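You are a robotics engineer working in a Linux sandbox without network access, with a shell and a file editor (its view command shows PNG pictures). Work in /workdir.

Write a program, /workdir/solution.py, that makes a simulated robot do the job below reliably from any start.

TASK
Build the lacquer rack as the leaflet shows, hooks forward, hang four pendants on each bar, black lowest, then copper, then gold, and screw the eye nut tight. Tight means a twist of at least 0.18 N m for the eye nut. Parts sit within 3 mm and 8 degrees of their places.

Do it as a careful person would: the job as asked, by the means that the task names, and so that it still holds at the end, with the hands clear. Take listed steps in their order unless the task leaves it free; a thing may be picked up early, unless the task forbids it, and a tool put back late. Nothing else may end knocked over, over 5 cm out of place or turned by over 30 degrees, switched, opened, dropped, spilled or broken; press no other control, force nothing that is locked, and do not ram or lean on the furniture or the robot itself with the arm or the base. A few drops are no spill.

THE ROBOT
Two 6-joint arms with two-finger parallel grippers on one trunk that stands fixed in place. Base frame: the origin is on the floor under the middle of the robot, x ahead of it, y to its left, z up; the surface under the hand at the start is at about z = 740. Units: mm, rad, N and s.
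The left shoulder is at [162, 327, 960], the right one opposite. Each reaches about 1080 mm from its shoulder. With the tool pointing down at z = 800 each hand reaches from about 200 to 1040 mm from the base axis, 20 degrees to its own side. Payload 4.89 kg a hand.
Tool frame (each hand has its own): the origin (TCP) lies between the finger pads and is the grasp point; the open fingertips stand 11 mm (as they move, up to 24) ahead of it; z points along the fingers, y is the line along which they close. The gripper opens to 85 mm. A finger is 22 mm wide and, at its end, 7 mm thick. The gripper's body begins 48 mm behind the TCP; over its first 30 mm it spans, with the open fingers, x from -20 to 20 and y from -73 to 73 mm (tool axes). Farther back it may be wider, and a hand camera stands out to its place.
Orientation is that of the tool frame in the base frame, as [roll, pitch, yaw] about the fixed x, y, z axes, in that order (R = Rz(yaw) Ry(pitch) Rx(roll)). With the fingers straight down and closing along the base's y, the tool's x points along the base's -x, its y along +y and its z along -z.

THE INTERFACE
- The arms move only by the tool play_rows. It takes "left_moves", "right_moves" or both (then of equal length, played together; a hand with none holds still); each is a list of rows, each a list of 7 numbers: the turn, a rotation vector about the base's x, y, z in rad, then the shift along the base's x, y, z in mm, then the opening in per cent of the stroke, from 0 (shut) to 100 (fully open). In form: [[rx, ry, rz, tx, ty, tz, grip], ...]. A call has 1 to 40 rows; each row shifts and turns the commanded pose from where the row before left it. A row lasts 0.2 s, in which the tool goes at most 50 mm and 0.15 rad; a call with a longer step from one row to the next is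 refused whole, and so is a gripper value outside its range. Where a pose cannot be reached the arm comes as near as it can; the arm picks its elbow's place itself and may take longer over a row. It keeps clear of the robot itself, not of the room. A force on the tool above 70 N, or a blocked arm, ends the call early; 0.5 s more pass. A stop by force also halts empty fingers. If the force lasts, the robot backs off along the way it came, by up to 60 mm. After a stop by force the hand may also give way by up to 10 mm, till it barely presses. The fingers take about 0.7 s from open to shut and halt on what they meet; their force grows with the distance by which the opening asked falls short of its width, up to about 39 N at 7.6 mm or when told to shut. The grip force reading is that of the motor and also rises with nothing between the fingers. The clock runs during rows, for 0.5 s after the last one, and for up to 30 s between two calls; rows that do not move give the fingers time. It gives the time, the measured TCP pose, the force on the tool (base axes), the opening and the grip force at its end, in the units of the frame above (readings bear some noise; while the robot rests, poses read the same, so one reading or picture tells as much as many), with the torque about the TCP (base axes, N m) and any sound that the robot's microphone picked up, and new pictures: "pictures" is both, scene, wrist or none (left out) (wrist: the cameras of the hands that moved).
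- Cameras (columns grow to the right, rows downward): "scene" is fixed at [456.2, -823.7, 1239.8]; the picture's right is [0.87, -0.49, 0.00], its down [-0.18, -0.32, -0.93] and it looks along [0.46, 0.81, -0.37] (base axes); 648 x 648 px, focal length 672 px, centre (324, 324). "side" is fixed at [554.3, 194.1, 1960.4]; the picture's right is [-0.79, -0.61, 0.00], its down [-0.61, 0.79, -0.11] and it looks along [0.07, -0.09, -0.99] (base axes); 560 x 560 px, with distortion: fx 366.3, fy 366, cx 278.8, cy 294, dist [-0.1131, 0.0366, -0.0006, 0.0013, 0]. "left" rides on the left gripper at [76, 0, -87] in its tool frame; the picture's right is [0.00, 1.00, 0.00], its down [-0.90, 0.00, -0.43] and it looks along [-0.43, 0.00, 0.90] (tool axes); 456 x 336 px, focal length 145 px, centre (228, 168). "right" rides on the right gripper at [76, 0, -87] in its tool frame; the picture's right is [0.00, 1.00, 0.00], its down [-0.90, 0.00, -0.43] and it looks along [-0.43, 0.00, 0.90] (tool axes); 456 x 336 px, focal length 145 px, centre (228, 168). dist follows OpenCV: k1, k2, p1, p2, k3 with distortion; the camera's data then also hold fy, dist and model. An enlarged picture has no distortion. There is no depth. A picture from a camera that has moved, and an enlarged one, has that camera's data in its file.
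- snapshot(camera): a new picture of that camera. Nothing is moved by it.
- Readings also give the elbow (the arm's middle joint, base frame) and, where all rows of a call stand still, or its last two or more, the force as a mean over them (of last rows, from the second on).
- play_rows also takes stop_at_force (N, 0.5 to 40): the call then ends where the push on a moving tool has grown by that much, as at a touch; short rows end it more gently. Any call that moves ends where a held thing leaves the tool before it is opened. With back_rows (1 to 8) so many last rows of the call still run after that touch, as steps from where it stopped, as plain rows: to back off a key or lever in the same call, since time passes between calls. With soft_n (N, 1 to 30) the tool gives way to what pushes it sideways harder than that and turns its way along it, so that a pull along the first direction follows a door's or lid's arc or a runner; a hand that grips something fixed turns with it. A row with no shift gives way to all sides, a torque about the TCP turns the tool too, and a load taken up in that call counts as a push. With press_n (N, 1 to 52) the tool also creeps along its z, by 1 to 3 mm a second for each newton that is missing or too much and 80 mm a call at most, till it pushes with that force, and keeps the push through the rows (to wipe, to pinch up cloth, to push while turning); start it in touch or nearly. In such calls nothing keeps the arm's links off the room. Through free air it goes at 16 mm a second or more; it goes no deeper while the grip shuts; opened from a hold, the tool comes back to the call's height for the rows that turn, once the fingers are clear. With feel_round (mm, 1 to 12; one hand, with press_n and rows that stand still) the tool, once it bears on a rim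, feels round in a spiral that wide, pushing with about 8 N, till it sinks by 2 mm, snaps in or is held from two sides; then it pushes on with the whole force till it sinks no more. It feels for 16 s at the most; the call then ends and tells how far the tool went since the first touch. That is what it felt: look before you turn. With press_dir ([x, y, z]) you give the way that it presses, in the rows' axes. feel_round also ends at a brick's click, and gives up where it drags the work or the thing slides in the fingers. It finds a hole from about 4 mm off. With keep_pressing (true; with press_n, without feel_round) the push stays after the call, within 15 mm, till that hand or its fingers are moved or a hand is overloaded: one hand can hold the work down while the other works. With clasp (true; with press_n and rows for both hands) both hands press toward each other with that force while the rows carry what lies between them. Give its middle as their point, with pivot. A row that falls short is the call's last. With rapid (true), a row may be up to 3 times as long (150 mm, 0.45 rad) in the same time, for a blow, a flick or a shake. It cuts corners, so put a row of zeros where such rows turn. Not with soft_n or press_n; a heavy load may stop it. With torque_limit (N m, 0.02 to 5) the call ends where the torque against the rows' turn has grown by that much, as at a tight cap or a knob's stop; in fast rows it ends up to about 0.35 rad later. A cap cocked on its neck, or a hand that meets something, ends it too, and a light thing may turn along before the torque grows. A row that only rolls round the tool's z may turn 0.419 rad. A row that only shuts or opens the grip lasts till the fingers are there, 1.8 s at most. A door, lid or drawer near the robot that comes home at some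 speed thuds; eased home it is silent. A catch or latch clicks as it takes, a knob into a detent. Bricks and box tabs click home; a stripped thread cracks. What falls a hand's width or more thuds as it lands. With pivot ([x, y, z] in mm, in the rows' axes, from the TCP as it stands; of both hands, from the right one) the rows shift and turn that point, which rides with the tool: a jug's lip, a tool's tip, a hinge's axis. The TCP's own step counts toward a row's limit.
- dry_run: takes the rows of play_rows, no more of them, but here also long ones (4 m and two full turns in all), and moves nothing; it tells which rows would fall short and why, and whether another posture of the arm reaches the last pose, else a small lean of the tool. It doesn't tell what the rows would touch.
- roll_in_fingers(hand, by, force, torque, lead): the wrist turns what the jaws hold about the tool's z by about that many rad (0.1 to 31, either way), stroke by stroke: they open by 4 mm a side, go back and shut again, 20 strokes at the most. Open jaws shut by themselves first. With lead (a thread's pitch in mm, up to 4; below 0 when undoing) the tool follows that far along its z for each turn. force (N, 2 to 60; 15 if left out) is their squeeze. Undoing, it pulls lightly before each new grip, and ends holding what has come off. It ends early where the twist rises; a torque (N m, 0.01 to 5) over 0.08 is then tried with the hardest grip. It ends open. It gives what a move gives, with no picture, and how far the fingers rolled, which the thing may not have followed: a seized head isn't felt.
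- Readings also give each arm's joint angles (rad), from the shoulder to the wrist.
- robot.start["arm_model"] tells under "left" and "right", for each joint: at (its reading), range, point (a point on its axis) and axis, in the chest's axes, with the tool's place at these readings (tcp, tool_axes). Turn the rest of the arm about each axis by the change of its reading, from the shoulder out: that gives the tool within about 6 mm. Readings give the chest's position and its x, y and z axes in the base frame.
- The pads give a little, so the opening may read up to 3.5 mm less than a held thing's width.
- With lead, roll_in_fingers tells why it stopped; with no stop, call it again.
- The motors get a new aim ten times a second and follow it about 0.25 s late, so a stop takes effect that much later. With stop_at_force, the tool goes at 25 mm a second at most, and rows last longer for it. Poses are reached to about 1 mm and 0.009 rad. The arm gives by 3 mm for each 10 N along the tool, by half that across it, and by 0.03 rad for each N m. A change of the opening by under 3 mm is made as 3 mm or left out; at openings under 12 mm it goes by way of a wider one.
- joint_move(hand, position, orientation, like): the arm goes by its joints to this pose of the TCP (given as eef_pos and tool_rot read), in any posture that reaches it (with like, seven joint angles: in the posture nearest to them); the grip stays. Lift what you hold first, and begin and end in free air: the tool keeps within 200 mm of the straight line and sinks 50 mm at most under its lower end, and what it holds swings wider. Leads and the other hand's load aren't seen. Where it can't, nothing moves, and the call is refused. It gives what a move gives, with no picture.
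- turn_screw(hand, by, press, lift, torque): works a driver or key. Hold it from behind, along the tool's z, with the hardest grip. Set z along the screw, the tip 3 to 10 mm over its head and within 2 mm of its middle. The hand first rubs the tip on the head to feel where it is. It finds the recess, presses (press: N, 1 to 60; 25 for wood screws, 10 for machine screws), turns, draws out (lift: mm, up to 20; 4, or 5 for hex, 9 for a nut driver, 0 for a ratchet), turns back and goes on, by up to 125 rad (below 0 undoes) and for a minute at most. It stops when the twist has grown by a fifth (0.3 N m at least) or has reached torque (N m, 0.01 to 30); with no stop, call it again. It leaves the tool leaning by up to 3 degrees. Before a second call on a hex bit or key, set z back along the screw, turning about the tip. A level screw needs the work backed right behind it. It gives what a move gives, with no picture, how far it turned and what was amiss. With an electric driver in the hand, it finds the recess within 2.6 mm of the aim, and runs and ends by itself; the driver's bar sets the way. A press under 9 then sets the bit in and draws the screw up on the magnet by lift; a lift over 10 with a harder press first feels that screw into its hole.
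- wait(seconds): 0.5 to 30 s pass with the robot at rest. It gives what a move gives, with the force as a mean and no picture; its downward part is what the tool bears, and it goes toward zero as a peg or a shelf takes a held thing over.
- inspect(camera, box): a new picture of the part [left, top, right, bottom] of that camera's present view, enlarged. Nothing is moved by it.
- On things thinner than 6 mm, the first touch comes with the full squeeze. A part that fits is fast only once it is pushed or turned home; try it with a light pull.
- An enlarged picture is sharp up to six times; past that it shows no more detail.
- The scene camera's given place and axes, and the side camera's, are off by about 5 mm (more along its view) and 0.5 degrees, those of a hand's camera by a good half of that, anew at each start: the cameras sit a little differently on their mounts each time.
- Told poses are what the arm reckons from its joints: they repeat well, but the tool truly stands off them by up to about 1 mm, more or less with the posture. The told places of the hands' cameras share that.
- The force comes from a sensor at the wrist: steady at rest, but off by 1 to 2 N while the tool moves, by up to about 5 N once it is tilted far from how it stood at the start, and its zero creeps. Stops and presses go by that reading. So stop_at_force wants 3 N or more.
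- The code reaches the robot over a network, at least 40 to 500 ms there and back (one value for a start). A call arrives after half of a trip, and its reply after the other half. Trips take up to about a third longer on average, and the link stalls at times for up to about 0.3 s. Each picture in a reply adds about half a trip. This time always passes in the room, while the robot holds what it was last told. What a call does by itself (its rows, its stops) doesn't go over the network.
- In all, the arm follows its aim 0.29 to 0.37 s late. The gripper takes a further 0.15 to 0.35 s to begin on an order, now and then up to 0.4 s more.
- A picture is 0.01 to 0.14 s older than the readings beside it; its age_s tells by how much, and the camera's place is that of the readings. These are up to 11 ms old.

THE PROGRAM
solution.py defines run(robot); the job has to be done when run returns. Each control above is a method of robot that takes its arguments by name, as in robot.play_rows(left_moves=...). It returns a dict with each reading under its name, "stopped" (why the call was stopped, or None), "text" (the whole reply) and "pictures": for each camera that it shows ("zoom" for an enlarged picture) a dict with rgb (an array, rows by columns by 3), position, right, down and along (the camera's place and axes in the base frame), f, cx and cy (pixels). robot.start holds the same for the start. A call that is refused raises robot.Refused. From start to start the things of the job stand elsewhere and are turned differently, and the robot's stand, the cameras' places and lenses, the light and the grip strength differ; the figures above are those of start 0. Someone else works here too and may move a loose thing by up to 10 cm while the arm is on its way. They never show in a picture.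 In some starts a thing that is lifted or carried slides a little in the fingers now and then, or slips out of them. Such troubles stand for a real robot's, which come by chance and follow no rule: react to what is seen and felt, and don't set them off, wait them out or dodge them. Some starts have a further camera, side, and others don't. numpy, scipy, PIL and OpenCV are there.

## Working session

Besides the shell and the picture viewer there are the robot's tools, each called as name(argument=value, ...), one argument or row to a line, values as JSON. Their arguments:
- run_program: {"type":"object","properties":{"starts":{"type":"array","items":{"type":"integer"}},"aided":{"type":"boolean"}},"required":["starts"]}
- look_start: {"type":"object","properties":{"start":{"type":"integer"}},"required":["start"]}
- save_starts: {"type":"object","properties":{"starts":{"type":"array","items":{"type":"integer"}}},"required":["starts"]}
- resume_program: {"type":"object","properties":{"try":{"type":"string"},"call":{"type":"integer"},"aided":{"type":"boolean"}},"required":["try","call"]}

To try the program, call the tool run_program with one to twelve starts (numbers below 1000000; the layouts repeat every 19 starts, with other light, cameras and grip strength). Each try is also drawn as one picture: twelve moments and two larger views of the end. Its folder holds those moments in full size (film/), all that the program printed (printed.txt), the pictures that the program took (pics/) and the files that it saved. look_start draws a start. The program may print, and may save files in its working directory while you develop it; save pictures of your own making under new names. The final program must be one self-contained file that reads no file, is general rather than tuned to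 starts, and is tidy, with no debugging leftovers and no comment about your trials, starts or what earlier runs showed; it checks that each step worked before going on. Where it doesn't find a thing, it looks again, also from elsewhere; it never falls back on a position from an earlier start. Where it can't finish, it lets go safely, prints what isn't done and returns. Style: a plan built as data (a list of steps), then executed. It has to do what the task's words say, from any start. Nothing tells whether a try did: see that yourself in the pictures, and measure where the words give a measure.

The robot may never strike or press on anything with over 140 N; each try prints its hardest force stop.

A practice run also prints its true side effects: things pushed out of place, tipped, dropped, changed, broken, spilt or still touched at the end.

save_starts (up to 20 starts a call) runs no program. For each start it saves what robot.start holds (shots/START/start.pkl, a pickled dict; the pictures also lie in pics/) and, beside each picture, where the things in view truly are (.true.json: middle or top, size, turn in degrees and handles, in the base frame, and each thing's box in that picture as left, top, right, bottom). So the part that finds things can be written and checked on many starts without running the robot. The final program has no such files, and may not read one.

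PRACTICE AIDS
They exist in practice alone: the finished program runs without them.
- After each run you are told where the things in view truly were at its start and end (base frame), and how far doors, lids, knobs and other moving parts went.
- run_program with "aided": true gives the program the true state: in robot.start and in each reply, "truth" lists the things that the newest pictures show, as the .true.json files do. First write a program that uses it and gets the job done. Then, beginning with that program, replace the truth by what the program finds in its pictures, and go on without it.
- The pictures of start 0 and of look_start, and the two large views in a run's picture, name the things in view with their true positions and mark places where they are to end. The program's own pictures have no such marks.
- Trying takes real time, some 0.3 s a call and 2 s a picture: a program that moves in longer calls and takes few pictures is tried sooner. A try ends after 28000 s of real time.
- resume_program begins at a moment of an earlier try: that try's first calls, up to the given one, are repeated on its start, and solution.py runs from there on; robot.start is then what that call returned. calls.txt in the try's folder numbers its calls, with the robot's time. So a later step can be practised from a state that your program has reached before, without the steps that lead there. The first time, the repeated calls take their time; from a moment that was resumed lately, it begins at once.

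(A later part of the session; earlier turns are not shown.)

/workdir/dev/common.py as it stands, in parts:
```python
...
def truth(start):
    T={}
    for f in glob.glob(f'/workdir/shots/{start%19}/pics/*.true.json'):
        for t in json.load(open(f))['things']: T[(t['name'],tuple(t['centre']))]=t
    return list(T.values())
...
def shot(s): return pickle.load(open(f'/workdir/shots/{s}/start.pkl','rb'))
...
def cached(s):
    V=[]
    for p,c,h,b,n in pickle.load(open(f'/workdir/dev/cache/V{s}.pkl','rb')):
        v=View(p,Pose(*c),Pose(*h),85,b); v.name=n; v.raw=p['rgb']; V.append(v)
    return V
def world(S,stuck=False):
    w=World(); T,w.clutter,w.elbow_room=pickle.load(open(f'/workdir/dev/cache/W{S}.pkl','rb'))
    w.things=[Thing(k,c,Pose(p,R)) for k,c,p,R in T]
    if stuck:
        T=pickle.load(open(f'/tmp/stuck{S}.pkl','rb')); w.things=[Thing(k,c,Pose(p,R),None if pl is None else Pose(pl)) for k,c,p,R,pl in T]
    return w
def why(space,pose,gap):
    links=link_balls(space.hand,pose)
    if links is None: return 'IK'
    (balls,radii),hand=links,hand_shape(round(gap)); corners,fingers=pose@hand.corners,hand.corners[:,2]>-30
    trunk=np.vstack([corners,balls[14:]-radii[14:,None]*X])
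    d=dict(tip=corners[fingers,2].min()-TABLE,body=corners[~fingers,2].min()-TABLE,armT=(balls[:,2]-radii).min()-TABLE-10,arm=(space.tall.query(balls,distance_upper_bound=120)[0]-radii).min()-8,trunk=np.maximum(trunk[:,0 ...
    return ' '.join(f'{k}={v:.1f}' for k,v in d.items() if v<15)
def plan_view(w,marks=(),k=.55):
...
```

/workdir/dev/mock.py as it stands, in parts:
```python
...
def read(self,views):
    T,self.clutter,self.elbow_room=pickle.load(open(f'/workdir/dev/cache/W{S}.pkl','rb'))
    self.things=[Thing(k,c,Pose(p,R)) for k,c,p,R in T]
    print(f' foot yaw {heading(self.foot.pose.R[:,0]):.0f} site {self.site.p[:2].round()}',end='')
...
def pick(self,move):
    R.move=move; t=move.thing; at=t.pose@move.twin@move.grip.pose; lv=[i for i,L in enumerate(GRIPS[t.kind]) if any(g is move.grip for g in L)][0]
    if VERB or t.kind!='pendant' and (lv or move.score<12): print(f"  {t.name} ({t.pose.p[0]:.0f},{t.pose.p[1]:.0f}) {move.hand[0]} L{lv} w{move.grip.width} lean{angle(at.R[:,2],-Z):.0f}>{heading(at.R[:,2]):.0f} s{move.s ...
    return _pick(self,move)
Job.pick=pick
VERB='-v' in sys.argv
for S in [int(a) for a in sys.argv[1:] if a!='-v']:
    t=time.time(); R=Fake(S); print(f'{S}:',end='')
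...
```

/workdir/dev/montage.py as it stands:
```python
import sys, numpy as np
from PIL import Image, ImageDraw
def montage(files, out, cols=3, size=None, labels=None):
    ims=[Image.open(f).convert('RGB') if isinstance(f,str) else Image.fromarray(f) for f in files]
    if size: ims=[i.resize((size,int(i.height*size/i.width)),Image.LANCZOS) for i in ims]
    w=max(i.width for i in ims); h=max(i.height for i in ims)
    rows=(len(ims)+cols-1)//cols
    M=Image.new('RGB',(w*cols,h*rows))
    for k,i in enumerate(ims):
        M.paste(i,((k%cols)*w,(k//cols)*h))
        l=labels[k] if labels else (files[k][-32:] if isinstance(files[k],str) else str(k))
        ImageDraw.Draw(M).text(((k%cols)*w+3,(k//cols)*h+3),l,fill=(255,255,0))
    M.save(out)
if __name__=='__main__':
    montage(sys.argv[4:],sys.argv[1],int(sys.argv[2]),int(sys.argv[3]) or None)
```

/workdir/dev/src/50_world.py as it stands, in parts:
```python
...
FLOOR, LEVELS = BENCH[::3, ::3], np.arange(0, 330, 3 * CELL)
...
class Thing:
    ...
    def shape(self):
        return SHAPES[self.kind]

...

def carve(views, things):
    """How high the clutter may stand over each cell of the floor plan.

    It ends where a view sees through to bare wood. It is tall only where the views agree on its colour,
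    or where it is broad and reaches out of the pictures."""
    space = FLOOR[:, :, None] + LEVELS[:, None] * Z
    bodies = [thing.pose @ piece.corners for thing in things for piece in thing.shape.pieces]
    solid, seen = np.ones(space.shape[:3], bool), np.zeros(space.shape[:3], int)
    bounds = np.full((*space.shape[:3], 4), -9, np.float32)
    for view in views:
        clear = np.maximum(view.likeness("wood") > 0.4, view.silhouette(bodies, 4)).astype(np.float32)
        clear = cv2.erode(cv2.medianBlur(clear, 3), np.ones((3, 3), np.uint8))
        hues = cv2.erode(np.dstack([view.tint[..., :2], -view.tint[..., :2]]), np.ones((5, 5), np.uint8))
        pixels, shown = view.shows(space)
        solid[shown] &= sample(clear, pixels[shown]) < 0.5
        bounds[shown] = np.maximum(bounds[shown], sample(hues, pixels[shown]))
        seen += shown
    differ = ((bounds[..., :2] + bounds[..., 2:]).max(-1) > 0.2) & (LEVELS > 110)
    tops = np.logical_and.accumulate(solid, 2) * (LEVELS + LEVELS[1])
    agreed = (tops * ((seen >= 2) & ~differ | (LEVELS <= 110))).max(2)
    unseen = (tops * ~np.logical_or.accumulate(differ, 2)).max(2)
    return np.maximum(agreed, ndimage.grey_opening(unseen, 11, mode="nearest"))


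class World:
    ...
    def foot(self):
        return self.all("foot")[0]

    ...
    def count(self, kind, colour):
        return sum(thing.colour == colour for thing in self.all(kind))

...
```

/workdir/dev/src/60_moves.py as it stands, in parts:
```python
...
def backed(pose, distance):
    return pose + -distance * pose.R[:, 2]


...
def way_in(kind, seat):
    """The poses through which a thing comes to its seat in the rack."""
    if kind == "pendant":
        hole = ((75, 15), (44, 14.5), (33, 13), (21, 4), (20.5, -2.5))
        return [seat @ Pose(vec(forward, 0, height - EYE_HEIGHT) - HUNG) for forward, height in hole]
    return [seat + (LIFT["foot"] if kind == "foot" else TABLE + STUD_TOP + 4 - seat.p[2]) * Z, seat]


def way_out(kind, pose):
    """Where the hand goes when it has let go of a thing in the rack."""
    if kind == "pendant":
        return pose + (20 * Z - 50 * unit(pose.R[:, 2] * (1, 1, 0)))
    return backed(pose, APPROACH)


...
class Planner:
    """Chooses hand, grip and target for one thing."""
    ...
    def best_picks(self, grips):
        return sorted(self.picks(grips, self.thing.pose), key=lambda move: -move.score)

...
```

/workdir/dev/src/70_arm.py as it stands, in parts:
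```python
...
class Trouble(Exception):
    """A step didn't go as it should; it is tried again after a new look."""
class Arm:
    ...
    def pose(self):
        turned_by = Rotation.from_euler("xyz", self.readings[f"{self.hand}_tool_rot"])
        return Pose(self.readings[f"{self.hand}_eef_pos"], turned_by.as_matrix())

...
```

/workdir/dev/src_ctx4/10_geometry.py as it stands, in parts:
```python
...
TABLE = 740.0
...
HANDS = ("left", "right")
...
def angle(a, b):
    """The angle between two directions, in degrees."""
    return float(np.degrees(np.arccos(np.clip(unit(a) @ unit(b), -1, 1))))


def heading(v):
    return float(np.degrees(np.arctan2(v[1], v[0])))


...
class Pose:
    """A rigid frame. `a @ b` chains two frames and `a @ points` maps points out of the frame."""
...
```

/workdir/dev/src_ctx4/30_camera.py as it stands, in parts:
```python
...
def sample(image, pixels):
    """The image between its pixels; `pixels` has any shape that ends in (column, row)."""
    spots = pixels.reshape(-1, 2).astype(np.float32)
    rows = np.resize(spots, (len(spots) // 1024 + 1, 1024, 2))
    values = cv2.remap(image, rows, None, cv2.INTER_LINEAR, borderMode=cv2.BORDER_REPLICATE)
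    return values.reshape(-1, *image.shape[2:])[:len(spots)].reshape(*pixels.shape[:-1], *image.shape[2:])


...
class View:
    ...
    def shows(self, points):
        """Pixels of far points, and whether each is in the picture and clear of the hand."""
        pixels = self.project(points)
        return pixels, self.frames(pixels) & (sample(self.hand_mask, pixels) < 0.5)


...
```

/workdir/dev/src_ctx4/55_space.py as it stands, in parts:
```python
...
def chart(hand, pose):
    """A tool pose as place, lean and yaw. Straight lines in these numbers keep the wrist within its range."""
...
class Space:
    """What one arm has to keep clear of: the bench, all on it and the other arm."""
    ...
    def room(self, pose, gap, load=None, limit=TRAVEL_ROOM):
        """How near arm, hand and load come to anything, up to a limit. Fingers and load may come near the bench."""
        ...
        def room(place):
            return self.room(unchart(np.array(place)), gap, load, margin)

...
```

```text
   [208 calls, sim 908 s, cpu 16 s]
10: foot yaw -180 site [ 563. -120.]  bar (568,-118) r L1 w22 lean0>0 s12 -> (560,-450);  nut (692,-176) r L1 w26 lean52>124 s3 -> (620,-360);  bar (986,-121) r L1 w5 lean25>-0 s4 -> (470,-510);  bar (560,-450) r L0 w22 lean40>98 s11;  bar (923,-121) r L0 w22 lean40>90 s10;  bar (470,-510) r L0 w22 lean40>90 s9;The rack is built.
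   [197 calls, sim 871 s, cpu 18 s]
11: foot yaw -176 site [565. -21.]  bar (578,-101) r L1 w22 lean0>0 s12 -> (560,-330);  bar (982,-3) r L1 w5 lean35>-1 s7 -> (740,-30);  nut (1006,-300) r L2 wNone lean25>3 s6 -> (800,-30);  nut (800,-30) l L1 w26 lean43>-102 s11 -> (800,0);  bar (740,-30) l L0 w22 lean40>-61 s12;  bar (560,-330) r L0 w22 lean40>-119 s11;  bar (891,-28) l L0 w22 lean40>-101 s8;The rack is built.
   [200 calls, sim 862 s, cpu 15 s]
12: foot yaw -15 site [515.  31.]  bar (539,6) l L1 w22 lean0>0 s12 -> (440,240);  bar (933,31) l L1 w5 lean35>0 s7 -> (710,30);  nut (910,-175) r L2 wNone lean0>-60 s10 -> (770,-60);  nut (770,-60) l L1 w26 lean43>-93 s11 -> (770,-60);copper pendant 4: no grip on the copper pendant is free
RESURVEY
   [134 calls, sim 498 s, cpu 12 s]
13: foot yaw -177 site [ 565. -120.]  bar (571,-183) r L1 w22 lean0>0 s12 -> (560,-420);  sleeve (613,48) l L1 w26 lean0>0 s12 -> (590,90);  bar (896,-141) r L1 w22 lean0>0 s12 -> (860,-120);  bar (977,-135) r L1 w5 lean35>2 s7 -> (560,-570);  nut (705,-221) r L2 wNone lean0>95 s12 -> (680,-180);  nut (680,-180) r L1 w26 lean52>133 s10 -> (740,-180);  bar (860,-120) r L0 w22 lean40>-65 s11;  bar (560,-420) r L0 w22 lean40>-61 s11;  bar (560,-570) r L0 w22 lean40>-28 s8;The rack is built.
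   [222 calls, sim 920 s, cpu 22 s]
14: foot yaw -163 site [636. -20.]  bar (713,11) l L1 w22 lean0>0 s12 -> (650,270);  bar (967,-35) r L1 w5 lean25>2 s4 -> (920,0);  bar (1037,-21) r L1 w5 lean35>-0 s6 -> (830,0);  nut (1052,-281) r L2 wNone lean25>40 s-0 -> (680,-330);  nut (680,-330) r L1 w26 lean43>-5 s12 -> (650,-330);  bar (920,0) l L0 w22 lean40>-58 s11;  bar (650,270) l L0 w22 lean40>-158 s9;The rack is built.
   [207 calls, sim 882 s, cpu 15 s]
15: foot yaw 178 site [516. -70.]  bar (536,-114) r L1 w22 lean0>0 s12 -> (500,-390);  bar (839,-33) r L1 w22 lean0>0 s7 -> (770,-90);  bar (903,-16) r L1 w5 lean35>-0 s7 -> (530,210);  nut (946,-341) r L2 wNone lean0>-62 s10 -> (860,-150);  nut (860,-150) r L1 w26 lean43>-48 s12 -> (860,-150);  bar (530,210) l L0 w22 lean40>30 s11;  bar (770,-90) l L0 w22 lean40>-119 s11;  sleeve (915,-223) r L0 w26 lean40>-30 s10;  bar (500,-390) r L0 w22 lean40>81 s10;The rack is built.
   [208 calls, sim 891 s, cpu 19 s]
16: foot yaw 175 site [470. -20.]  bar (490,-65) r L1 w22 lean0>0 s12 -> (440,-330);  bar (886,-20) r L1 w5 lean35>-0 s7 -> (680,-30);  nut (545,-222) r L2 wNone lean0>-12 s12 -> (500,-240);  nut (500,-240) r L1 w26 lean43>100 s12 -> (500,-240);  bar (680,-30) r L0 w22 lean40>60 s12;black pendant 4: there is no free way for the right hand
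RESURVEY
   [98 calls, sim 321 s, cpu 10 s]
17: foot yaw -176 site [564.  80.]  bar (624,108) l L1 w22 lean0>0 s12 -> (590,-240);  bar (985,80) l L1 w5 lean35>-0 s7 -> (500,-240);  nut (844,-61) r L2 wNone lean0>66 s6 -> (800,0);lay the far parts within reach: there is no free way for the left hand
find the parts: there is no free way for the left hand
find the parts: there is no free way for the left hand
find the parts: there is no free way for the left hand
find the parts: there is no free way for the left hand
find the parts: there is no free way for the left hand
find the parts: there is no free way for the left hand
find the parts: there is no free way for the left hand
Not done: find the parts, clear the foot's way, slide the foot within reach, clear the bench round the foot, lay the far parts within reach, sleeve 1, bar 1, black pendant 1, black pendant 2, black pendant 3, black pendant 4, sleeve 2, bar 2, copper pendant 1, copper pendant 2, copper pendant 3, copper pendant 4, sleeve 3, bar 3, gold pendant 1, gold pendant 2, gold pendant 3, gold pendant 4, eye nut, check the rack, hands clear
   [27 calls, sim 83 s, cpu 2 s]
18: foot yaw -174 site [515.  30.]  nut (539,-160) r L1 w26 lean43>-100 s12 -> (530,-180);clear the foot's way: no grip on the bar is free
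find the parts: there is no free way for the right hand
find the parts: there is no free way for the right hand
find the parts: there is no free way for the right hand
find the parts: there is no free way for the right hand
find the parts: there is no free way for the right hand
find the parts: there is no free way for the right hand
find the parts: there is no free way for the right hand
Not done: find the parts, clear the foot's way, slide the foot within reach, clear the bench round the foot, lay the far parts within reach, sleeve 1, bar 1, black pendant 1, black pendant 2, black pendant 3, black pendant 4, sleeve 2, bar 2, copper pendant 1, copper pendant 2, copper pendant 3, copper pendant 4, sleeve 3, bar 3, gold pendant 1, gold pendant 2, gold pendant 3, gold pendant 4, eye nut, check the rack, hands clear
   [9 calls, sim 30 s, cpu 2 s]
```

```bash
cd /workdir; export OMP_NUM_THREADS=1 OPENBLAS_NUM_THREADS=1; python3 - <<'EOF'
m='/workdir/dev/mock.py'
s=open(m).read()
s=s.replace("VERB='-v'","""_route=Space.route
def route(self,start,goal,gap,load=None,*a):
    r=_route(self,start,goal,gap,load,*a)
    if r is None:
        print('\\n  NOROUTE',self.hand,gap,[ (chart(self.hand,p)[:3].round(),np.degrees(chart(self.hand,p)[3:]).round(),round(self.room(p,gap,load),1),why(self,p,gap)) for p in (start,goal)])
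    return r
Space.route=route
_tr=Trouble.__init__
def tr(self,*a):
    w=JOB.world; pickle.dump([(t.kind,t.colour,t.pose.p,t.pose.R,t.seat and t.seat.p) for t in w.things],open(f'/tmp/stuck{S}.pkl','wb'))
    raise SystemExit('TROUBLE '+a[0]+f' rack {len(w.rack)}')
Trouble.__init__=tr
_ji=Job.__init__
def ji(self,r):
    global JOB; JOB=self; _ji(self,r)
Job.__init__=ji
VERB='-v'""",1)
s=s.replace("if VERB or t.kind!='pendant' and (lv or move.score<12)","if VERB or ALL and t.kind!='pendant' and (lv or move.score<12)").replace("VERB='-v' in sys.argv","VERB='-v' in sys.argv; ALL='-a' in sys.argv").replace("if a!='-v'","if a[0]!='-'")
open(m,'w').write(s)
EOF
(python3 dev/mock.py 2 8 16 17 > /tmp/a.txt & python3 dev/mock.py 18 6 7 12 0 1 > /tmp/b.txt; wait); cat /tmp/a.txt /tmp/b.txt
cat > /tmp/pv.py <<'EOF'
exec(open('/workdir/dev/common.py').read())
L=list(map(int,sys.argv[1:]))
montage([plan_view(world(S,True),k=.5)[40:440,60:600] for S in L],'/workdir/dev/v/m1.png',3,None,list(map(str,L)))
EOF
python3 /tmp/pv.py 0 1 2 6 7 12 16 17 18
```

```text
2: foot yaw -151 site [ 490. -120.]
  NOROUTE right 50 [(array([ 629., -325.,  840.]), array([ -0., -15.,  -0.]), 15.0, ''), (array([361., -64., 832.]), array([  7., -13.,  29.]), np.float64(9.8), 'trunk=9.8')]
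TROUBLE there is no free way for the right hand rack 5
   [89 calls, sim 299 s, cpu 10 s]
8: foot yaw -163 site [470. -19.]
  NOROUTE right 50 [(array([652., 185., 840.]), array([  0., -15.,   0.]), 15.0, ''), (array([355.,  63., 832.]), array([  4., -14.,  17.]), np.float64(9.7), 'trunk=9.7')]
TROUBLE there is no free way for the right hand rack 5
   [89 calls, sim 284 s, cpu 10 s]
16: foot yaw 175 site [470. -20.]
  NOROUTE right 50 [(array([ 739., -225.,  840.]), array([ -0., -15.,  -0.]), 15.0, ''), (array([ 375., -124.,  832.]), array([ -1., -15.,  -5.]), np.float64(13.3), 'trunk=13.3')]
TROUBLE there is no free way for the right hand rack 6
   [90 calls, sim 304 s, cpu 10 s]
17: foot yaw -176 site [564.  80.]
  NOROUTE left 21.0 [(array([ 425., -202.,  831.]), array([ -0., -35.,  -0.]), np.float64(13.5), 'trunk=13.5'), (array([ 500.,  410., 1050.]), array([0., 0., 0.]), 15.0, '')]
TROUBLE there is no free way for the left hand rack 1
   [27 calls, sim 83 s, cpu 2 s]
18: foot yaw -174 site [515.  30.]TROUBLE no grip on the bar is free rack 0
   [9 calls, sim 30 s, cpu 2 s]
6: foot yaw -24 site [565.  80.]TROUBLE no grip on the black pendant is free rack 5
   [76 calls, sim 260 s, cpu 9 s]
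7: foot yaw -179 site [470. -70.]TROUBLE no grip on the gold pendant is free rack 18
   [181 calls, sim 618 s, cpu 17 s]
12: foot yaw -15 site [515.  31.]TROUBLE no grip on the copper pendant is free rack 12
   [132 calls, sim 489 s, cpu 11 s]
0: foot yaw 175 site [614. -20.]TROUBLE no grip on the nut is free rack 1
   [63 calls, sim 175 s, cpu 4 s]
1: foot yaw -176 site [ 565. -120.]TROUBLE no grip on the nut is free rack 1
   [44 calls, sim 130 s, cpu 3 s]
```

View /workdir/dev/v/m1.png

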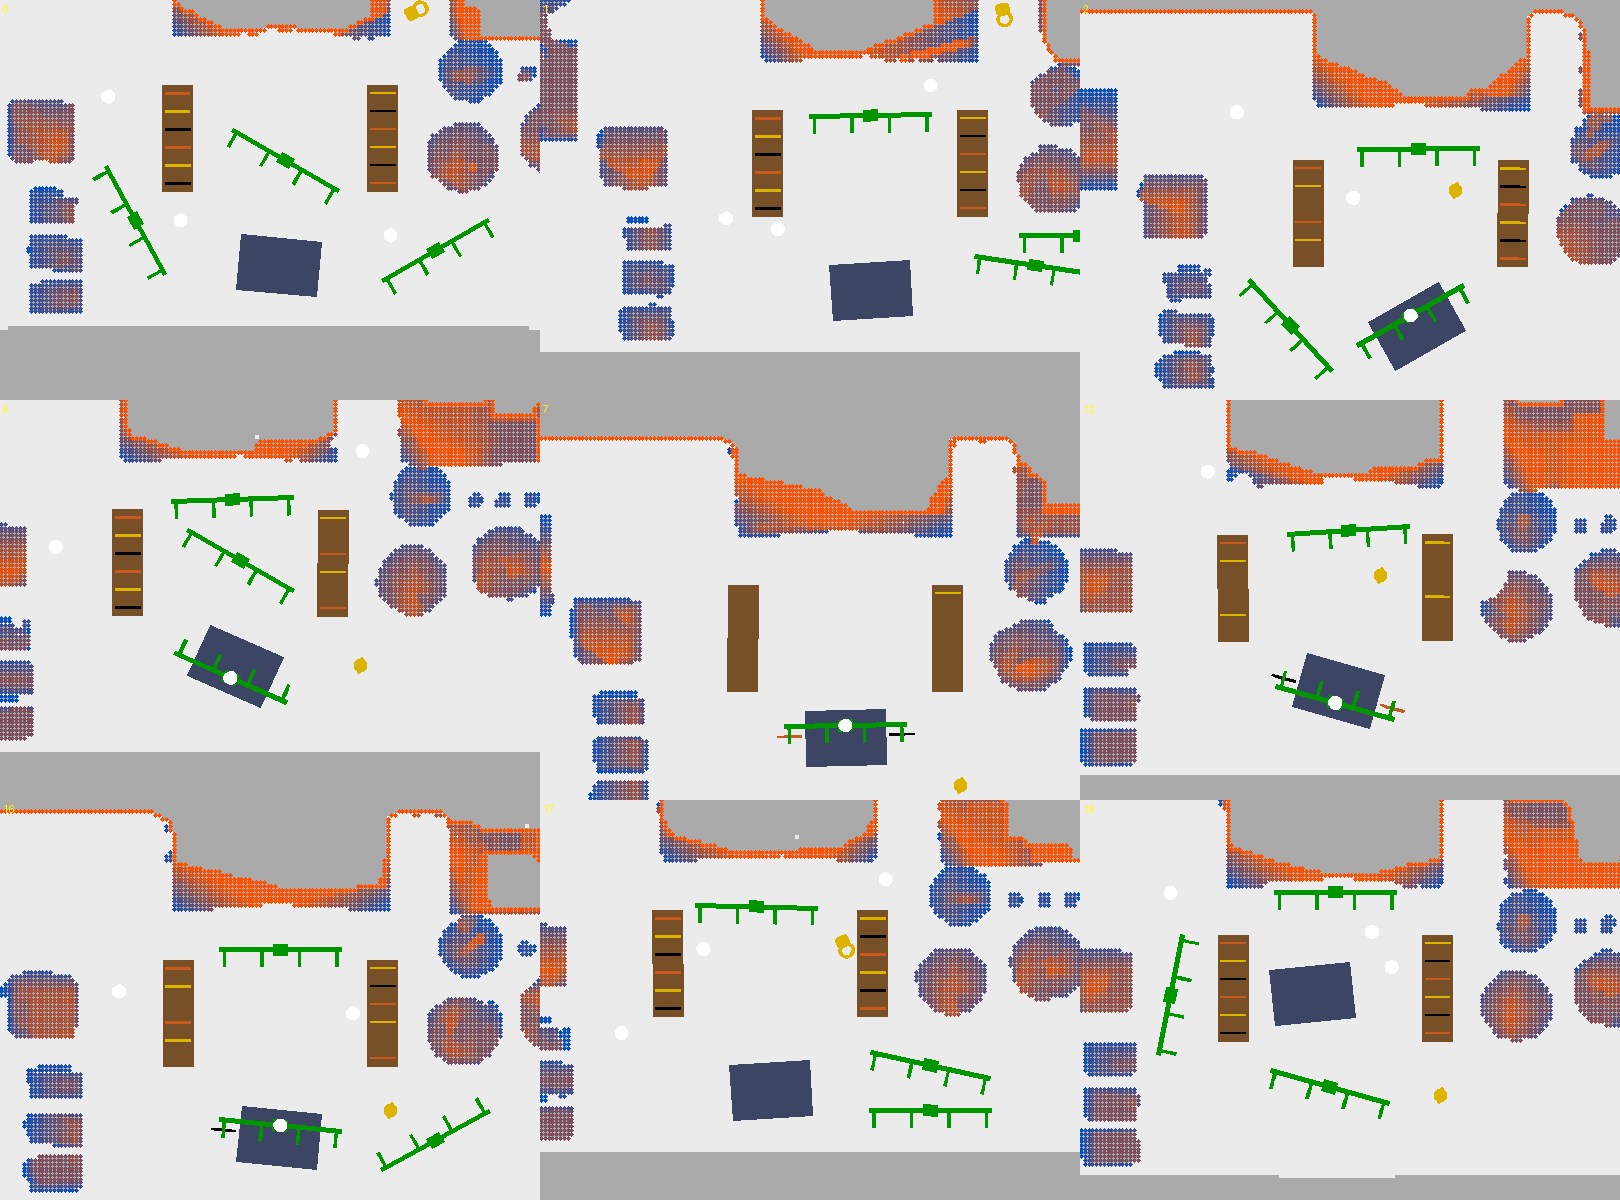

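```bash
cd /workdir; export OMP_NUM_THREADS=1 OPENBLAS_NUM_THREADS=1; cat > /tmp/d1.py <<'EOF'
exec(open('/workdir/dev/common.py').read())
for S,col,hook,h in ((6,'black',-112.5,70),(7,'gold',112.5,210),(12,'copper',112.5,140)):
    w=world(S,True); seat=w.foot.pose@Pose(HUNG+(0,hook,h))
    for t in [t for t in w.loose if t.colour==col and t.kind=='pendant'][:2]:
        P=Planner(w,t); print(S,t.pose.p.round(),[(m.hand,GRIPS['pendant'][0].index(m.grip),round(m.score)) for m in P.best_picks(GRIPS['pendant'][0])])
    for hand in HANDS:
        g=GRIPS['pendant'][0][0]; poses=[p@g.pose for p in way_in('pendant',seat)]
        print('  seat',hand,[why(P.spaces[hand],p,50) for p in (poses[0],poses[-1])],why(P.spaces[hand],way_out('pendant',poses[-1]),60), '| pick',[why(P.spaces[hand],t.pose@tw@g.pose,50) for tw in TWINS['pendant']])
for S in 0,1:
    w=world(S,True); t=w.all('nut')[0]; P=Planner(w,t); print(S,t.pose.p.round(),heading(t.pose.R[:,2]))
    for lv in 1,2:
        print(lv,[(m.hand,round(m.score)) for m in P.best_picks(GRIPS['nut'][lv])][:5])
    out=[]
    for g in GRIPS['nut'][2]:
        at=t.pose@g.pose; y=why(P.spaces['right'],at,20)
        if y!='IK' and P.spaces['right'].room(at,20)>-12: out.append((round(angle(at.R[:,2],-Z)),round(heading(at.R[:,2])),round(at.R[2,0],1),y,why(P.spaces['right'],at,46),why(P.spaces['right'],backed(at,75),46)))
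    for o in out[:14]: print('   ',o)
EOF
python3 /tmp/d1.py
```

```text
6 [706. 285. 770.] [('left', 0, 2), ('left', 2, 0)]
6 [814. 285. 770.] [('left', 0, 2), ('left', 2, 0)]
  seat left ['IK', 'IK'] IK | pick ['IK', 'hand=2.2']
  seat right ['', 'hand=13.9']  | pick ['IK', 'IK']
7 [ 735. -275.  770.] []
  seat left ['', 'hand=13.9']  | pick ['IK', 'IK']
  seat right ['', 'hand=13.9']  | pick ['IK', 'arm=-20.3 hand=1.9']
12 [835. 235. 770.] [('left', 0, 2), ('left', 2, -1)]
  seat left ['IK', 'IK'] IK | pick ['IK', 'hand=1.9']
  seat right ['', 'hand=13.9']  | pick ['IK', 'IK']
0 [1091. -275.  756.] -63.32041656836217
1 []
2 []
1 [1109. -383.  756.] -167.90082574545426
1 []
2 []
```

```bash
cd /workdir; export OMP_NUM_THREADS=1 OPENBLAS_NUM_THREADS=1; cat > /tmp/d1.py <<'EOF'
exec(open('/workdir/dev/common.py').read())
for S in 0,1,14:
    w=world(S); t=w.all('nut')[0]; P=Planner(w,t); print(S,t.pose.p.round(),heading(t.pose.R[:,2]))
    out=[]
    for g in GRIPS['nut'][2]:
        at=t.pose@g.pose; y=why(P.spaces['right'],at,20)
        if y!='IK': out.append((round(angle(at.R[:,2],-Z)),round(heading(at.R[:,2])),round(at.R[2,0],1),y,'|',why(P.spaces['right'],at,46),'|',why(P.spaces['right'],backed(at,75),46)))
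    print(len(out))
    for o in out[:8]: print('   ',*o)
s=shot(0); print([(j['range']) for j in s['arm_model']['right']['joints']] if 'joints' in s['arm_model']['right'] else s['arm_model']['right'])
EOF
python3 /tmp/d1.py; python3 dev/montage.py dev/v/m1.png 2 800 shots/0/pics/000_scene.png shots/1/pics/000_scene.png
```

```text
0 [1091. -275.  756.] -63.32041656836217
16
    42 -18 -0.7 tip=14.0 arm=-54.0 hand=0.5 | arm=-54.0 hand=0.5 | arm=-11.3
    42 -18 0.7 tip=14.0 arm=-54.0 hand=4.8 | arm=-54.0 hand=0.8 | arm=-11.3
    52 -18 -0.8 tip=13.5 arm=-64.2 hand=-0.4 | arm=-64.2 hand=-4.7 | arm=-49.4 hand=8.3
    52 -18 0.8 tip=13.5 arm=-64.2 hand=-0.4 | arm=-64.2 hand=-4.7 | arm=-49.4
    42 -3 -0.7 tip=14.0 arm=-64.4 hand=8.8 | arm=-64.4 hand=4.7 | arm=-45.9
    52 -3 -0.8 tip=13.5 arm=-62.5 hand=1.2 | arm=-62.5 hand=1.2 | arm=-58.0 hand=13.5
    42 12 -0.7 tip=14.0 arm=-28.2 hand=13.0 | arm=-28.2 hand=11.4 | arm=-39.6 hand=14.6
    52 12 -0.8 tip=13.5 arm=-57.8 hand=11.9 | arm=-57.8 hand=11.9 | arm=-55.7 hand=-2.9
1 [1109. -383.  756.] -167.90082574545426
17
    52 -33 -0.8 tip=13.5 arm=-49.5 hand=-3.9 | arm=-49.5 hand=-3.2 | arm=1.7 hand=-0.3
    52 -33 0.8 tip=13.5 arm=-49.5 hand=-3.9 | arm=-49.5 hand=-3.2 | arm=1.7 hand=-0.3
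    42 -18 -0.7 tip=7.2 arm=-30.8 hand=-5.7 | tip=9.2 arm=-30.8 hand=-6.4 | arm=7.1 hand=-3.2
    42 -18 0.7 tip=7.2 arm=-30.8 hand=-5.7 | tip=9.2 arm=-30.8 hand=-6.4 | arm=7.1 hand=-3.2
    52 -18 -0.8 tip=6.1 body=8.2 arm=-61.3 hand=-9.4 | tip=7.8 body=8.2 arm=-61.3 hand=-1.1 | arm=-51.2 hand=-1.9
    42 -3 -0.7 tip=7.2 arm=-53.3 hand=-7.5 | tip=9.2 arm=-53.3 hand=-6.8 | arm=-15.6 hand=2.0
    52 -3 -0.8 tip=6.1 body=8.2 arm=-60.8 hand=-6.9 | tip=7.8 body=8.2 arm=-60.8 hand=-7.7 | arm=-60.1 hand=9.6
    42 12 -0.7 tip=7.2 arm=-34.3 hand=-0.5 | tip=9.2 arm=-34.3 hand=-1.3 | arm=-4.9 hand=4.2
14 [1052. -281.  756.] 174.51233159793884
34
    42 -35 -0.7 tip=7.2 arm=-38.3 hand=-4.0 | tip=9.2 arm=-38.3 hand=-4.0 | arm=10.6
    42 -35 0.7 tip=7.2 arm=-38.3 hand=6.4 | tip=9.2 arm=-38.3 hand=1.1 | arm=10.6
    52 -35 -0.8 tip=6.1 body=8.2 arm=-41.1 hand=-9.8 | tip=7.8 body=8.2 arm=-41.1 hand=-9.8 | arm=5.8
    52 -35 0.8 tip=6.1 arm=-41.1 hand=-5.3 | tip=7.8 arm=-41.1 hand=-5.3 | arm=5.8
    25 -20 -0.4 tip=8.6 arm=-21.8 hand=13.9 | tip=11.1 arm=-21.8 hand=6.2 | 
    25 -20 0.4 tip=8.6 arm=-21.8 hand=13.9 | tip=11.1 arm=-21.8 hand=6.2 | 
    42 -20 -0.7 tip=7.2 arm=-61.7 hand=-7.2 | tip=9.2 arm=-61.7 hand=-7.2 | arm=-32.2
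    42 -20 0.7 tip=7.2 arm=-61.7 hand=6.8 | tip=9.2 arm=-61.7 hand=6.8 | arm=-32.2
{'at': [0.08709, -0.06912, 0.0, 1.81322, 1.74376, 1.57045, 0.08779], 'range': [[-2.96706, 2.96706], [-1.65806, 1.95477], [0.0, 0.0], [0.03491, 2.86234], [-1.15192, 4.76475], [-2.96706, 2.96706], [-3.05433, 3.05433]], 'point': [[60.0, -420.0, 0.0], [48.0, -282.5, 0.0], [48.0, -282.5, 0.0], [30.2, -415.6, 424.0], [414.8, -382.0, 356.4], [403.8, -255.5, 356.4], [503.4, -246.7, 256.4]], 'axis': [[0.0, 0.0, 1.0], [-0.087, 0.9962, 0.0], [0.0, 0.0, 0.0], [-0.087, 0.9962, 0.0], [0.087, -0.9962, 0.0], [-0.9962, -0.087, 0.0004], [-0.0004, 0.0003, -1.0]], 'slides': [False, False, False, False, False, False, False], 'tcp': [503.3, -246.7, 114.3], 'tool_axes': [[-1.0, 0.0006, 0.0004], [0.0006, 1.0, 0.0003], [-0.0004, 0.0003, -1.0]]}
```

View /workdir/dev/v/m1.png

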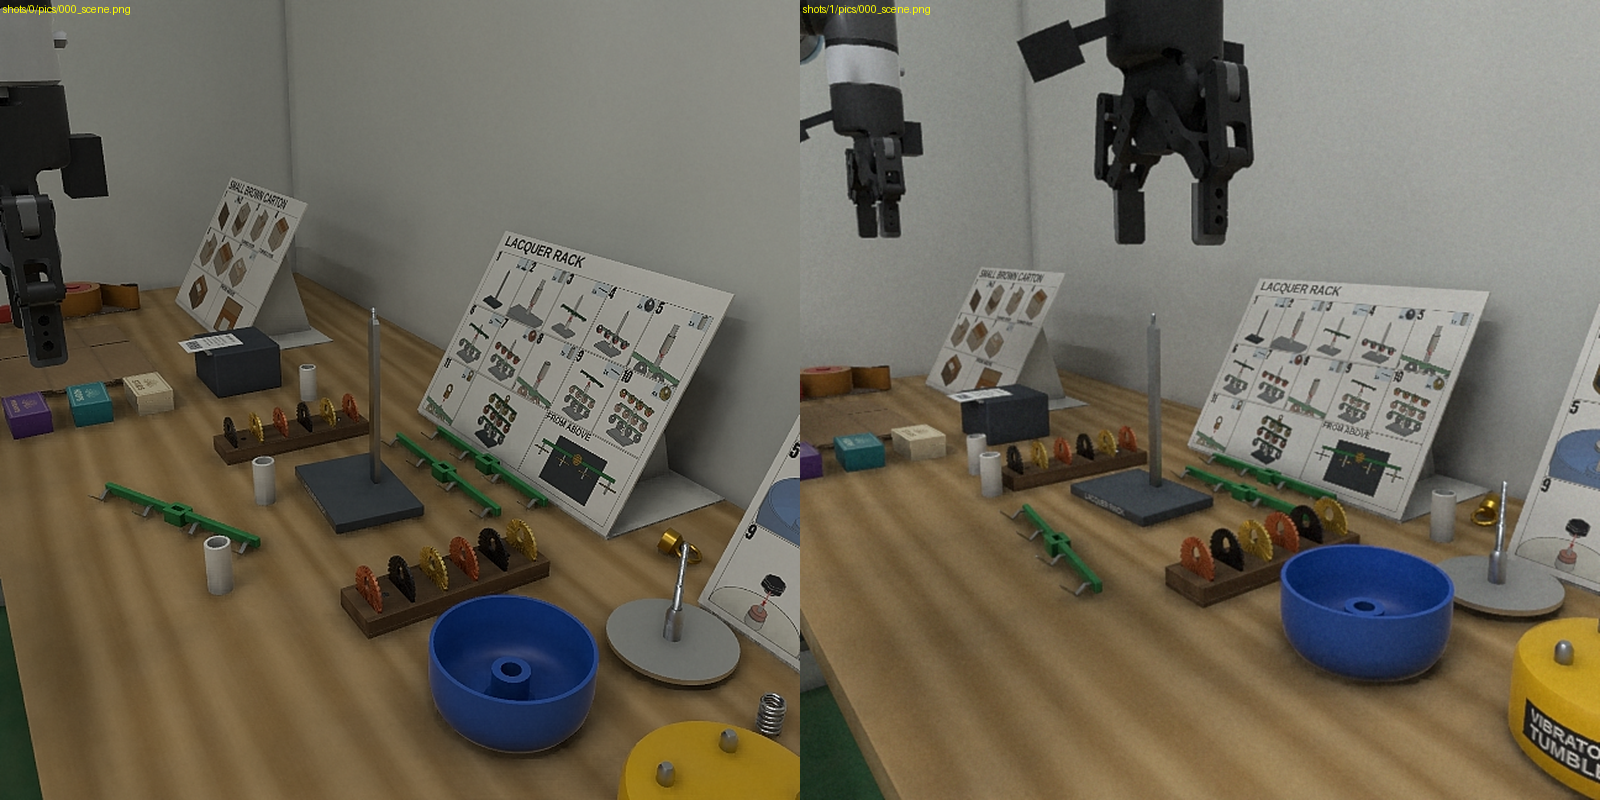

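```bash
cd /workdir; export OMP_NUM_THREADS=1 OPENBLAS_NUM_THREADS=1; cat > /tmp/d2.py <<'EOF'
exec(open('/workdir/dev/common.py').read())
S=0
w=world(S); V=cached(S); H=carve(V,w.things)
i0,i1=int((740-200)/7.5),int((1130-200)/7.5); j0,j1=int((-620+660)/7.5),int((-240+660)/7.5)
print('     ',' '.join(f'{-y:3.0f}' for y in FLOOR[0,j0:j1:2,1][::-1]))
for i in range(i1,i0,-2): print(f'{FLOOR[i,0,0]:5.0f}',' '.join(f'{h:3.0f}' if h else '  .' for h in H[i,j0:j1:2][::-1]))
print([ (t['name'],t['centre'],t['size']) for t in truth(S) if not any(k in t['name'] for k in ('pendant','bar','sleeve'))])
montage([v.raw for v in V if v.name=='right'],'/workdir/dev/v/m1.png',3,None,None)
EOF
python3 /tmp/d2.py
```

```text
      248 262 278 292 308 322 338 352 368 382 398 412 428 442 458 472 488 502 518 532 548 562 578 592 608 622
 1130   .   .   .   .   .   .   .   . 135 225 330 330 330 330 330 330 330 330 330 330 330 330 330 330 330 330
 1115   .   .   .   .   .   .   .   . 135 225 330 330 330 330 330 330 330 330 330 330 330 330 330 330 330 330
 1100   .   .   .   .   .   .   .   . 135 225 225 225 330 330 330 330 330 330 330 330 330 330 330 330 330 330
 1085   .   .   .   .   .   .   .   . 105 188 225 225 330 330 330 330 330 330 330 330 330 330 330 330 330 330
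 1070   .   .   .   .   .   .   .   .  82 165 225 225 330 330 330 330 330 330 330 330 330 330 330 330 330 330
 1055   .   .   .   .   .   .   .   .  60 142 225 225 330 330 330 330 330 330 330 330 330 330 330 330 330 330
 1040   .   .   .   .   .   .   .   .   .   .   .   8   .   .   .   .   .   .   .   .   .   .   .   .   .   .
 1025   .   .   .   .   .   .   .   .   .  45  38  30  22   .   .   .   .   .   .   .   .   .   .   .   .   .
 1010   .   .   .   .   .   .   .   .  52  52  45  38  30  22   .   .   .   .   .   .   .   .   .   .   .   .
  995   .   .   .   .   .   .   .  45  68  60  52  45  38  22  15   .   .   .   .   .   .   .   .   .   .   .
  980   .   .   .   .   .   .   .  60  75  68 112  98  68  45  22   .   .   .  30   .   .  52  15   .   .  38
  965   .   .   .   .   .   .   .  60 105 142 120  52  38  30  22   .   . 112  82   .   .  90   .   .   .  60
  950   .   .   .   .   .   .   .  52  75  68  52  45  38  22   .   .   .   .   .   .   .   .   .   .   .   .
  935   .   .   .   .   .   .   .   .  68  60  52  38  30   .   .   .   .   .   .   .   .   .   .   .   .   .
  920   .   .   .   .   .   .   .   .   .   .   .  30   .   .   .   .   .   .   .   .   .   .   .   .   .   .
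  905   .   .   .   .   .   .   .   .   .   .   .   .   .   .   .   .   .   .   .   .  68  68 112 105  60  15
  890   .   .   .   .   .   .   .   .   .   .   .   .   .   .   .   .   .   .   .  90 112 112 112 112 112  68
  875   .   .   .   .   .   .   .   .   .   .   .   .   .   .   .   .   .   .  75 112 112 112 112 112 112  98
  860   .   .   .   .   .   .   .  75  82  90  82  75   .   .   .   .   .   . 112 112 112 112 112 112 112 112
  845   .   .   .   .   .   .  82  90  98 105  98  90  82   .   .   .   .   . 120 120 112 112 112 112 112 112
  830   .   .   .   .   .  75  98 105 112 120 112  98  90  90   .   .   .   . 142 142 112 112 112 112 112  98
  815   .   .   .   .   .  82 105 112 112 112 112 105 112 112   .   .   .   . 150 158 112 112 112 112 120  98
  800   .   .   .   .   .  90 120 112 150 112 112 112 112 112   .   .   .   .   . 112 112 112 112 112  98  75
  785   .   .   .   .   .  90 120 142 158 142 135 112 112 112   .   .   .   .   .   .  98 105 105  90  75   .
  770   .   .   .   .   .   . 128 158 165 150 135 112 112  75   .   .   .   .   .   .   .   .  68   .   .   .
  755   .   .   .   .   .   .   . 112 112 150 128 105  82   .   .   .   .   .   .   .   .   .   .   .   .   .
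[('rack foot', [852.0, -2.0, 859.0], [160.0, 110.0, 238.0])]
```

View /workdir/dev/v/m1.png

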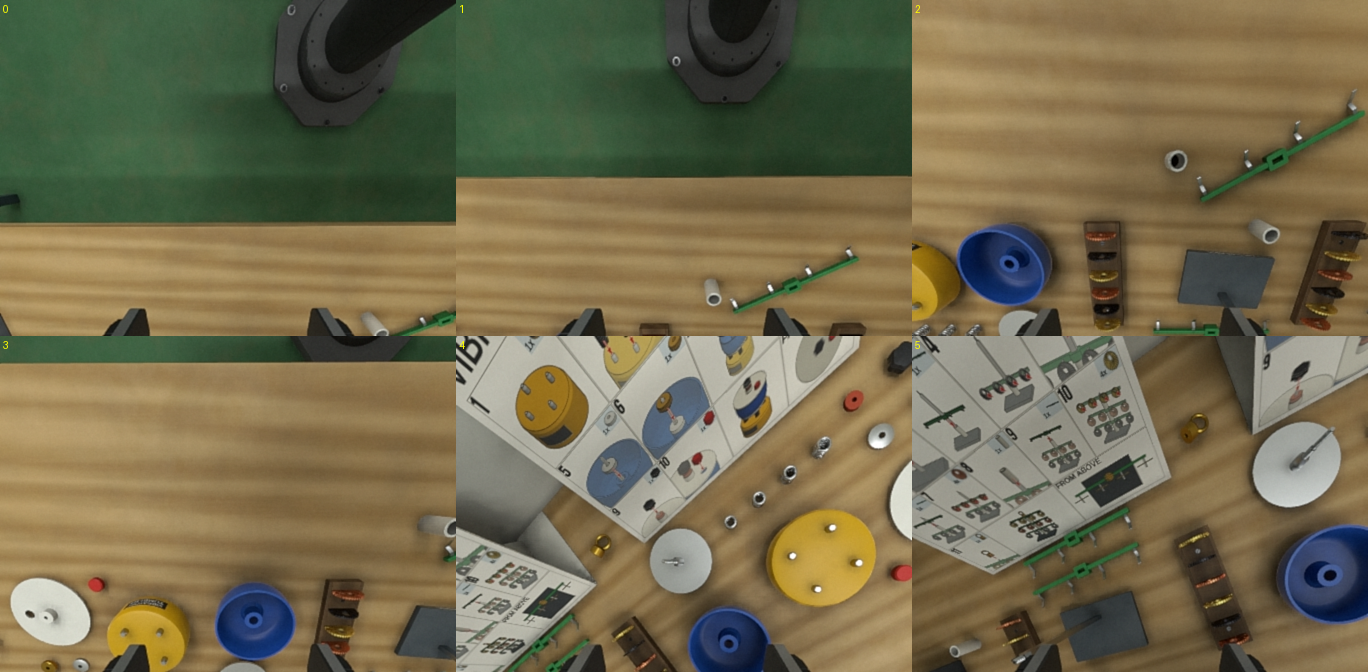

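```bash
cd /workdir; export OMP_NUM_THREADS=1 OPENBLAS_NUM_THREADS=1; python3 - <<'EOF'
def sub(path, a, b):
    s=open(path).read(); assert s.count(a)>=1,(path,a); open(path,'w').write(s.replace(a,b,1))
w='/workdir/dev/src/50_world.py'
sub(w,'''def carve(views, things):''','''def outline_heights(views, heights):
    """How high the clutter has to stand for the outlines that the views show; all above may be empty."""
    needed, corners = np.zeros(heights.shape), np.float32([(0, 0), (60, 0), (60, 60), (0, 60)])
    for view in views:
        covered = np.zeros(view.rgb.shape[:2], np.uint8)
        for level in LEVELS[LEVELS < view.camera.p[2] - TABLE - 60]:
            rays = (FLOOR[0, 0] + np.c_[corners[:, ::-1] * 3 * CELL, np.full(4, level)] - view.camera.p) @ view.camera.R
            plane = np.c_[(rays[1] - rays[0]) / 60, (rays[3] - rays[0]) / 60, rays[0]]
            plane[:2] = view.focal * plane[:2] + view.centre[:, None] * plane[2]
            layer = cv2.dilate((heights > level).astype(np.uint8), np.ones((3, 3), np.uint8))
            covered |= cv2.warpPerspective(layer, plane, covered.shape[::-1], flags=cv2.INTER_NEAREST)
            above = heights > level + 3 * LEVELS[1]
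            if not above.any():
                break
            pixels, shown = view.shows(FLOOR[above] + (level + 3 * LEVELS[1]) * Z)
            needed[above] = np.maximum(needed[above], (level + 2 * LEVELS[1]) * (shown & (sample(covered, pixels) == 0)))
    return np.maximum(ndimage.grey_closing(ndimage.maximum_filter(needed, 3), 19), 4 * LEVELS[1])


def carve(views, things):''')
sub(w,'''    return np.maximum(agreed, ndimage.grey_opening(unseen, 11, mode="nearest"))''','''    agreed = np.minimum(agreed, outline_heights(views, agreed))
    return np.maximum(agreed, ndimage.grey_opening(unseen * (tops.max(2) > LEVELS[-1]), 11, mode="nearest"))''')
EOF
sed -i 's/^montage.*//' /tmp/d2.py; time python3 /tmp/d2.py
```

```text
      248 262 278 292 308 322 338 352 368 382 398 412 428 442 458 472 488 502 518 532 548 562 578 592 608 622
 1130   .   .   .   .   .   .   .   .  30  30 330 330 330 330 330 330 330 330 330 330 330 330 330 330 330 330
 1115   .   .   .   .   .   .   .   .  30  30 330 330 330 330 330 330 330 330 330 330 330 330 330 330 330 330
 1100   .   .   .   .   .   .   .   .  30  30  30  30 330 330 330 330 330 330 330 330 330 330 330 330 330 330
 1085   .   .   .   .   .   .   .   .  30  30  30  30 330 330 330 330 330 330 330 330 330 330 330 330 330 330
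 1070   .   .   .   .   .   .   .   .  30  30  30  30 330 330 330 330 330 330 330 330 330 330 330 330 330 330
 1055   .   .   .   .   .   .   .   .  30  30  30  30 330 330 330 330 330 330 330 330 330 330 330 330 330 330
 1040   .   .   .   .   .   .   .   .   .   .   .   8   .   .   .   .   .   .   .   .   .   .   .   .   .   .
 1025   .   .   .   .   .   .   .   .   .  30  30  30  22   .   .   .   .   .   .   .   .   .   .   .   .   .
 1010   .   .   .   .   .   .   .   .  30  30  30  30  30  22   .   .   .   .   .   .   .   .   .   .   .   .
  995   .   .   .   .   .   .   .  30  30  30  30  30  30  22  15   .   .   .   .   .   .   .   .   .   .   .
  980   .   .   .   .   .   .   .  30  30  30  30  30  30  30  22   .   .   .  30   .   .  30  15   .   .  30
  965   .   .   .   .   .   .   .  30  30  30  30  30  30  30  22   .   .  30  30   .   .  30   .   .   .  30
  950   .   .   .   .   .   .   .  30  30  30  30  30  30  22   .   .   .   .   .   .   .   .   .   .   .   .
  935   .   .   .   .   .   .   .   .  30  30  30  30  30   .   .   .   .   .   .   .   .   .   .   .   .   .
  920   .   .   .   .   .   .   .   .   .   .   .  30   .   .   .   .   .   .   .   .   .   .   .   .   .   .
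  905   .   .   .   .   .   .   .   .   .   .   .   .   .   .   .   .   .   .   .   .  45  45  45  38  38  15
  890   .   .   .   .   .   .   .   .   .   .   .   .   .   .   .   .   .   .   .  45  38  38  38  30  30  30
  875   .   .   .   .   .   .   .   .   .   .   .   .   .   .   .   .   .   .  30  30  30  30  30  30  30  30
  860   .   .   .   .   .   .   .  68  75  68  68  60   .   .   .   .   .   .  30  30  30  30  30  30  30  30
  845   .   .   .   .   .   .  68  68  75  68  68  68  68   .   .   .   .   .  30  30  30  30  30  30  30  30
  830   .   .   .   .   .  60  60  60  60  60  60  60  68  68   .   .   .   .  30  30  30  30  30  30  30  30
  815   .   .   .   .   .  30  30  30  30  30  30  30  52  60   .   .   .   .  30  30  30  30  30  30  30  30
  800   .   .   .   .   .  30  30  30  30  30  30  30  52  60   .   .   .   .   .  30  30  30  30  30  30  30
  785   .   .   .   .   .  30  30  30  30  30  30  30  52  60   .   .   .   .   .   .  30  30  30  30  30   .
  770   .   .   .   .   .   .  30  30  30  30  30  30  52  60   .   .   .   .   .   .   .   .  30   .   .   .
  755   .   .   .   .   .   .   .  30  30  30  30  30  52   .   .   .   .   .   .   .   .   .   .   .   .   .
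[('rack foot', [852.0, -2.0, 859.0], [160.0, 110.0, 238.0])]
real	0m1.943s
user	0m1.904s
sys	0m0.254s
```

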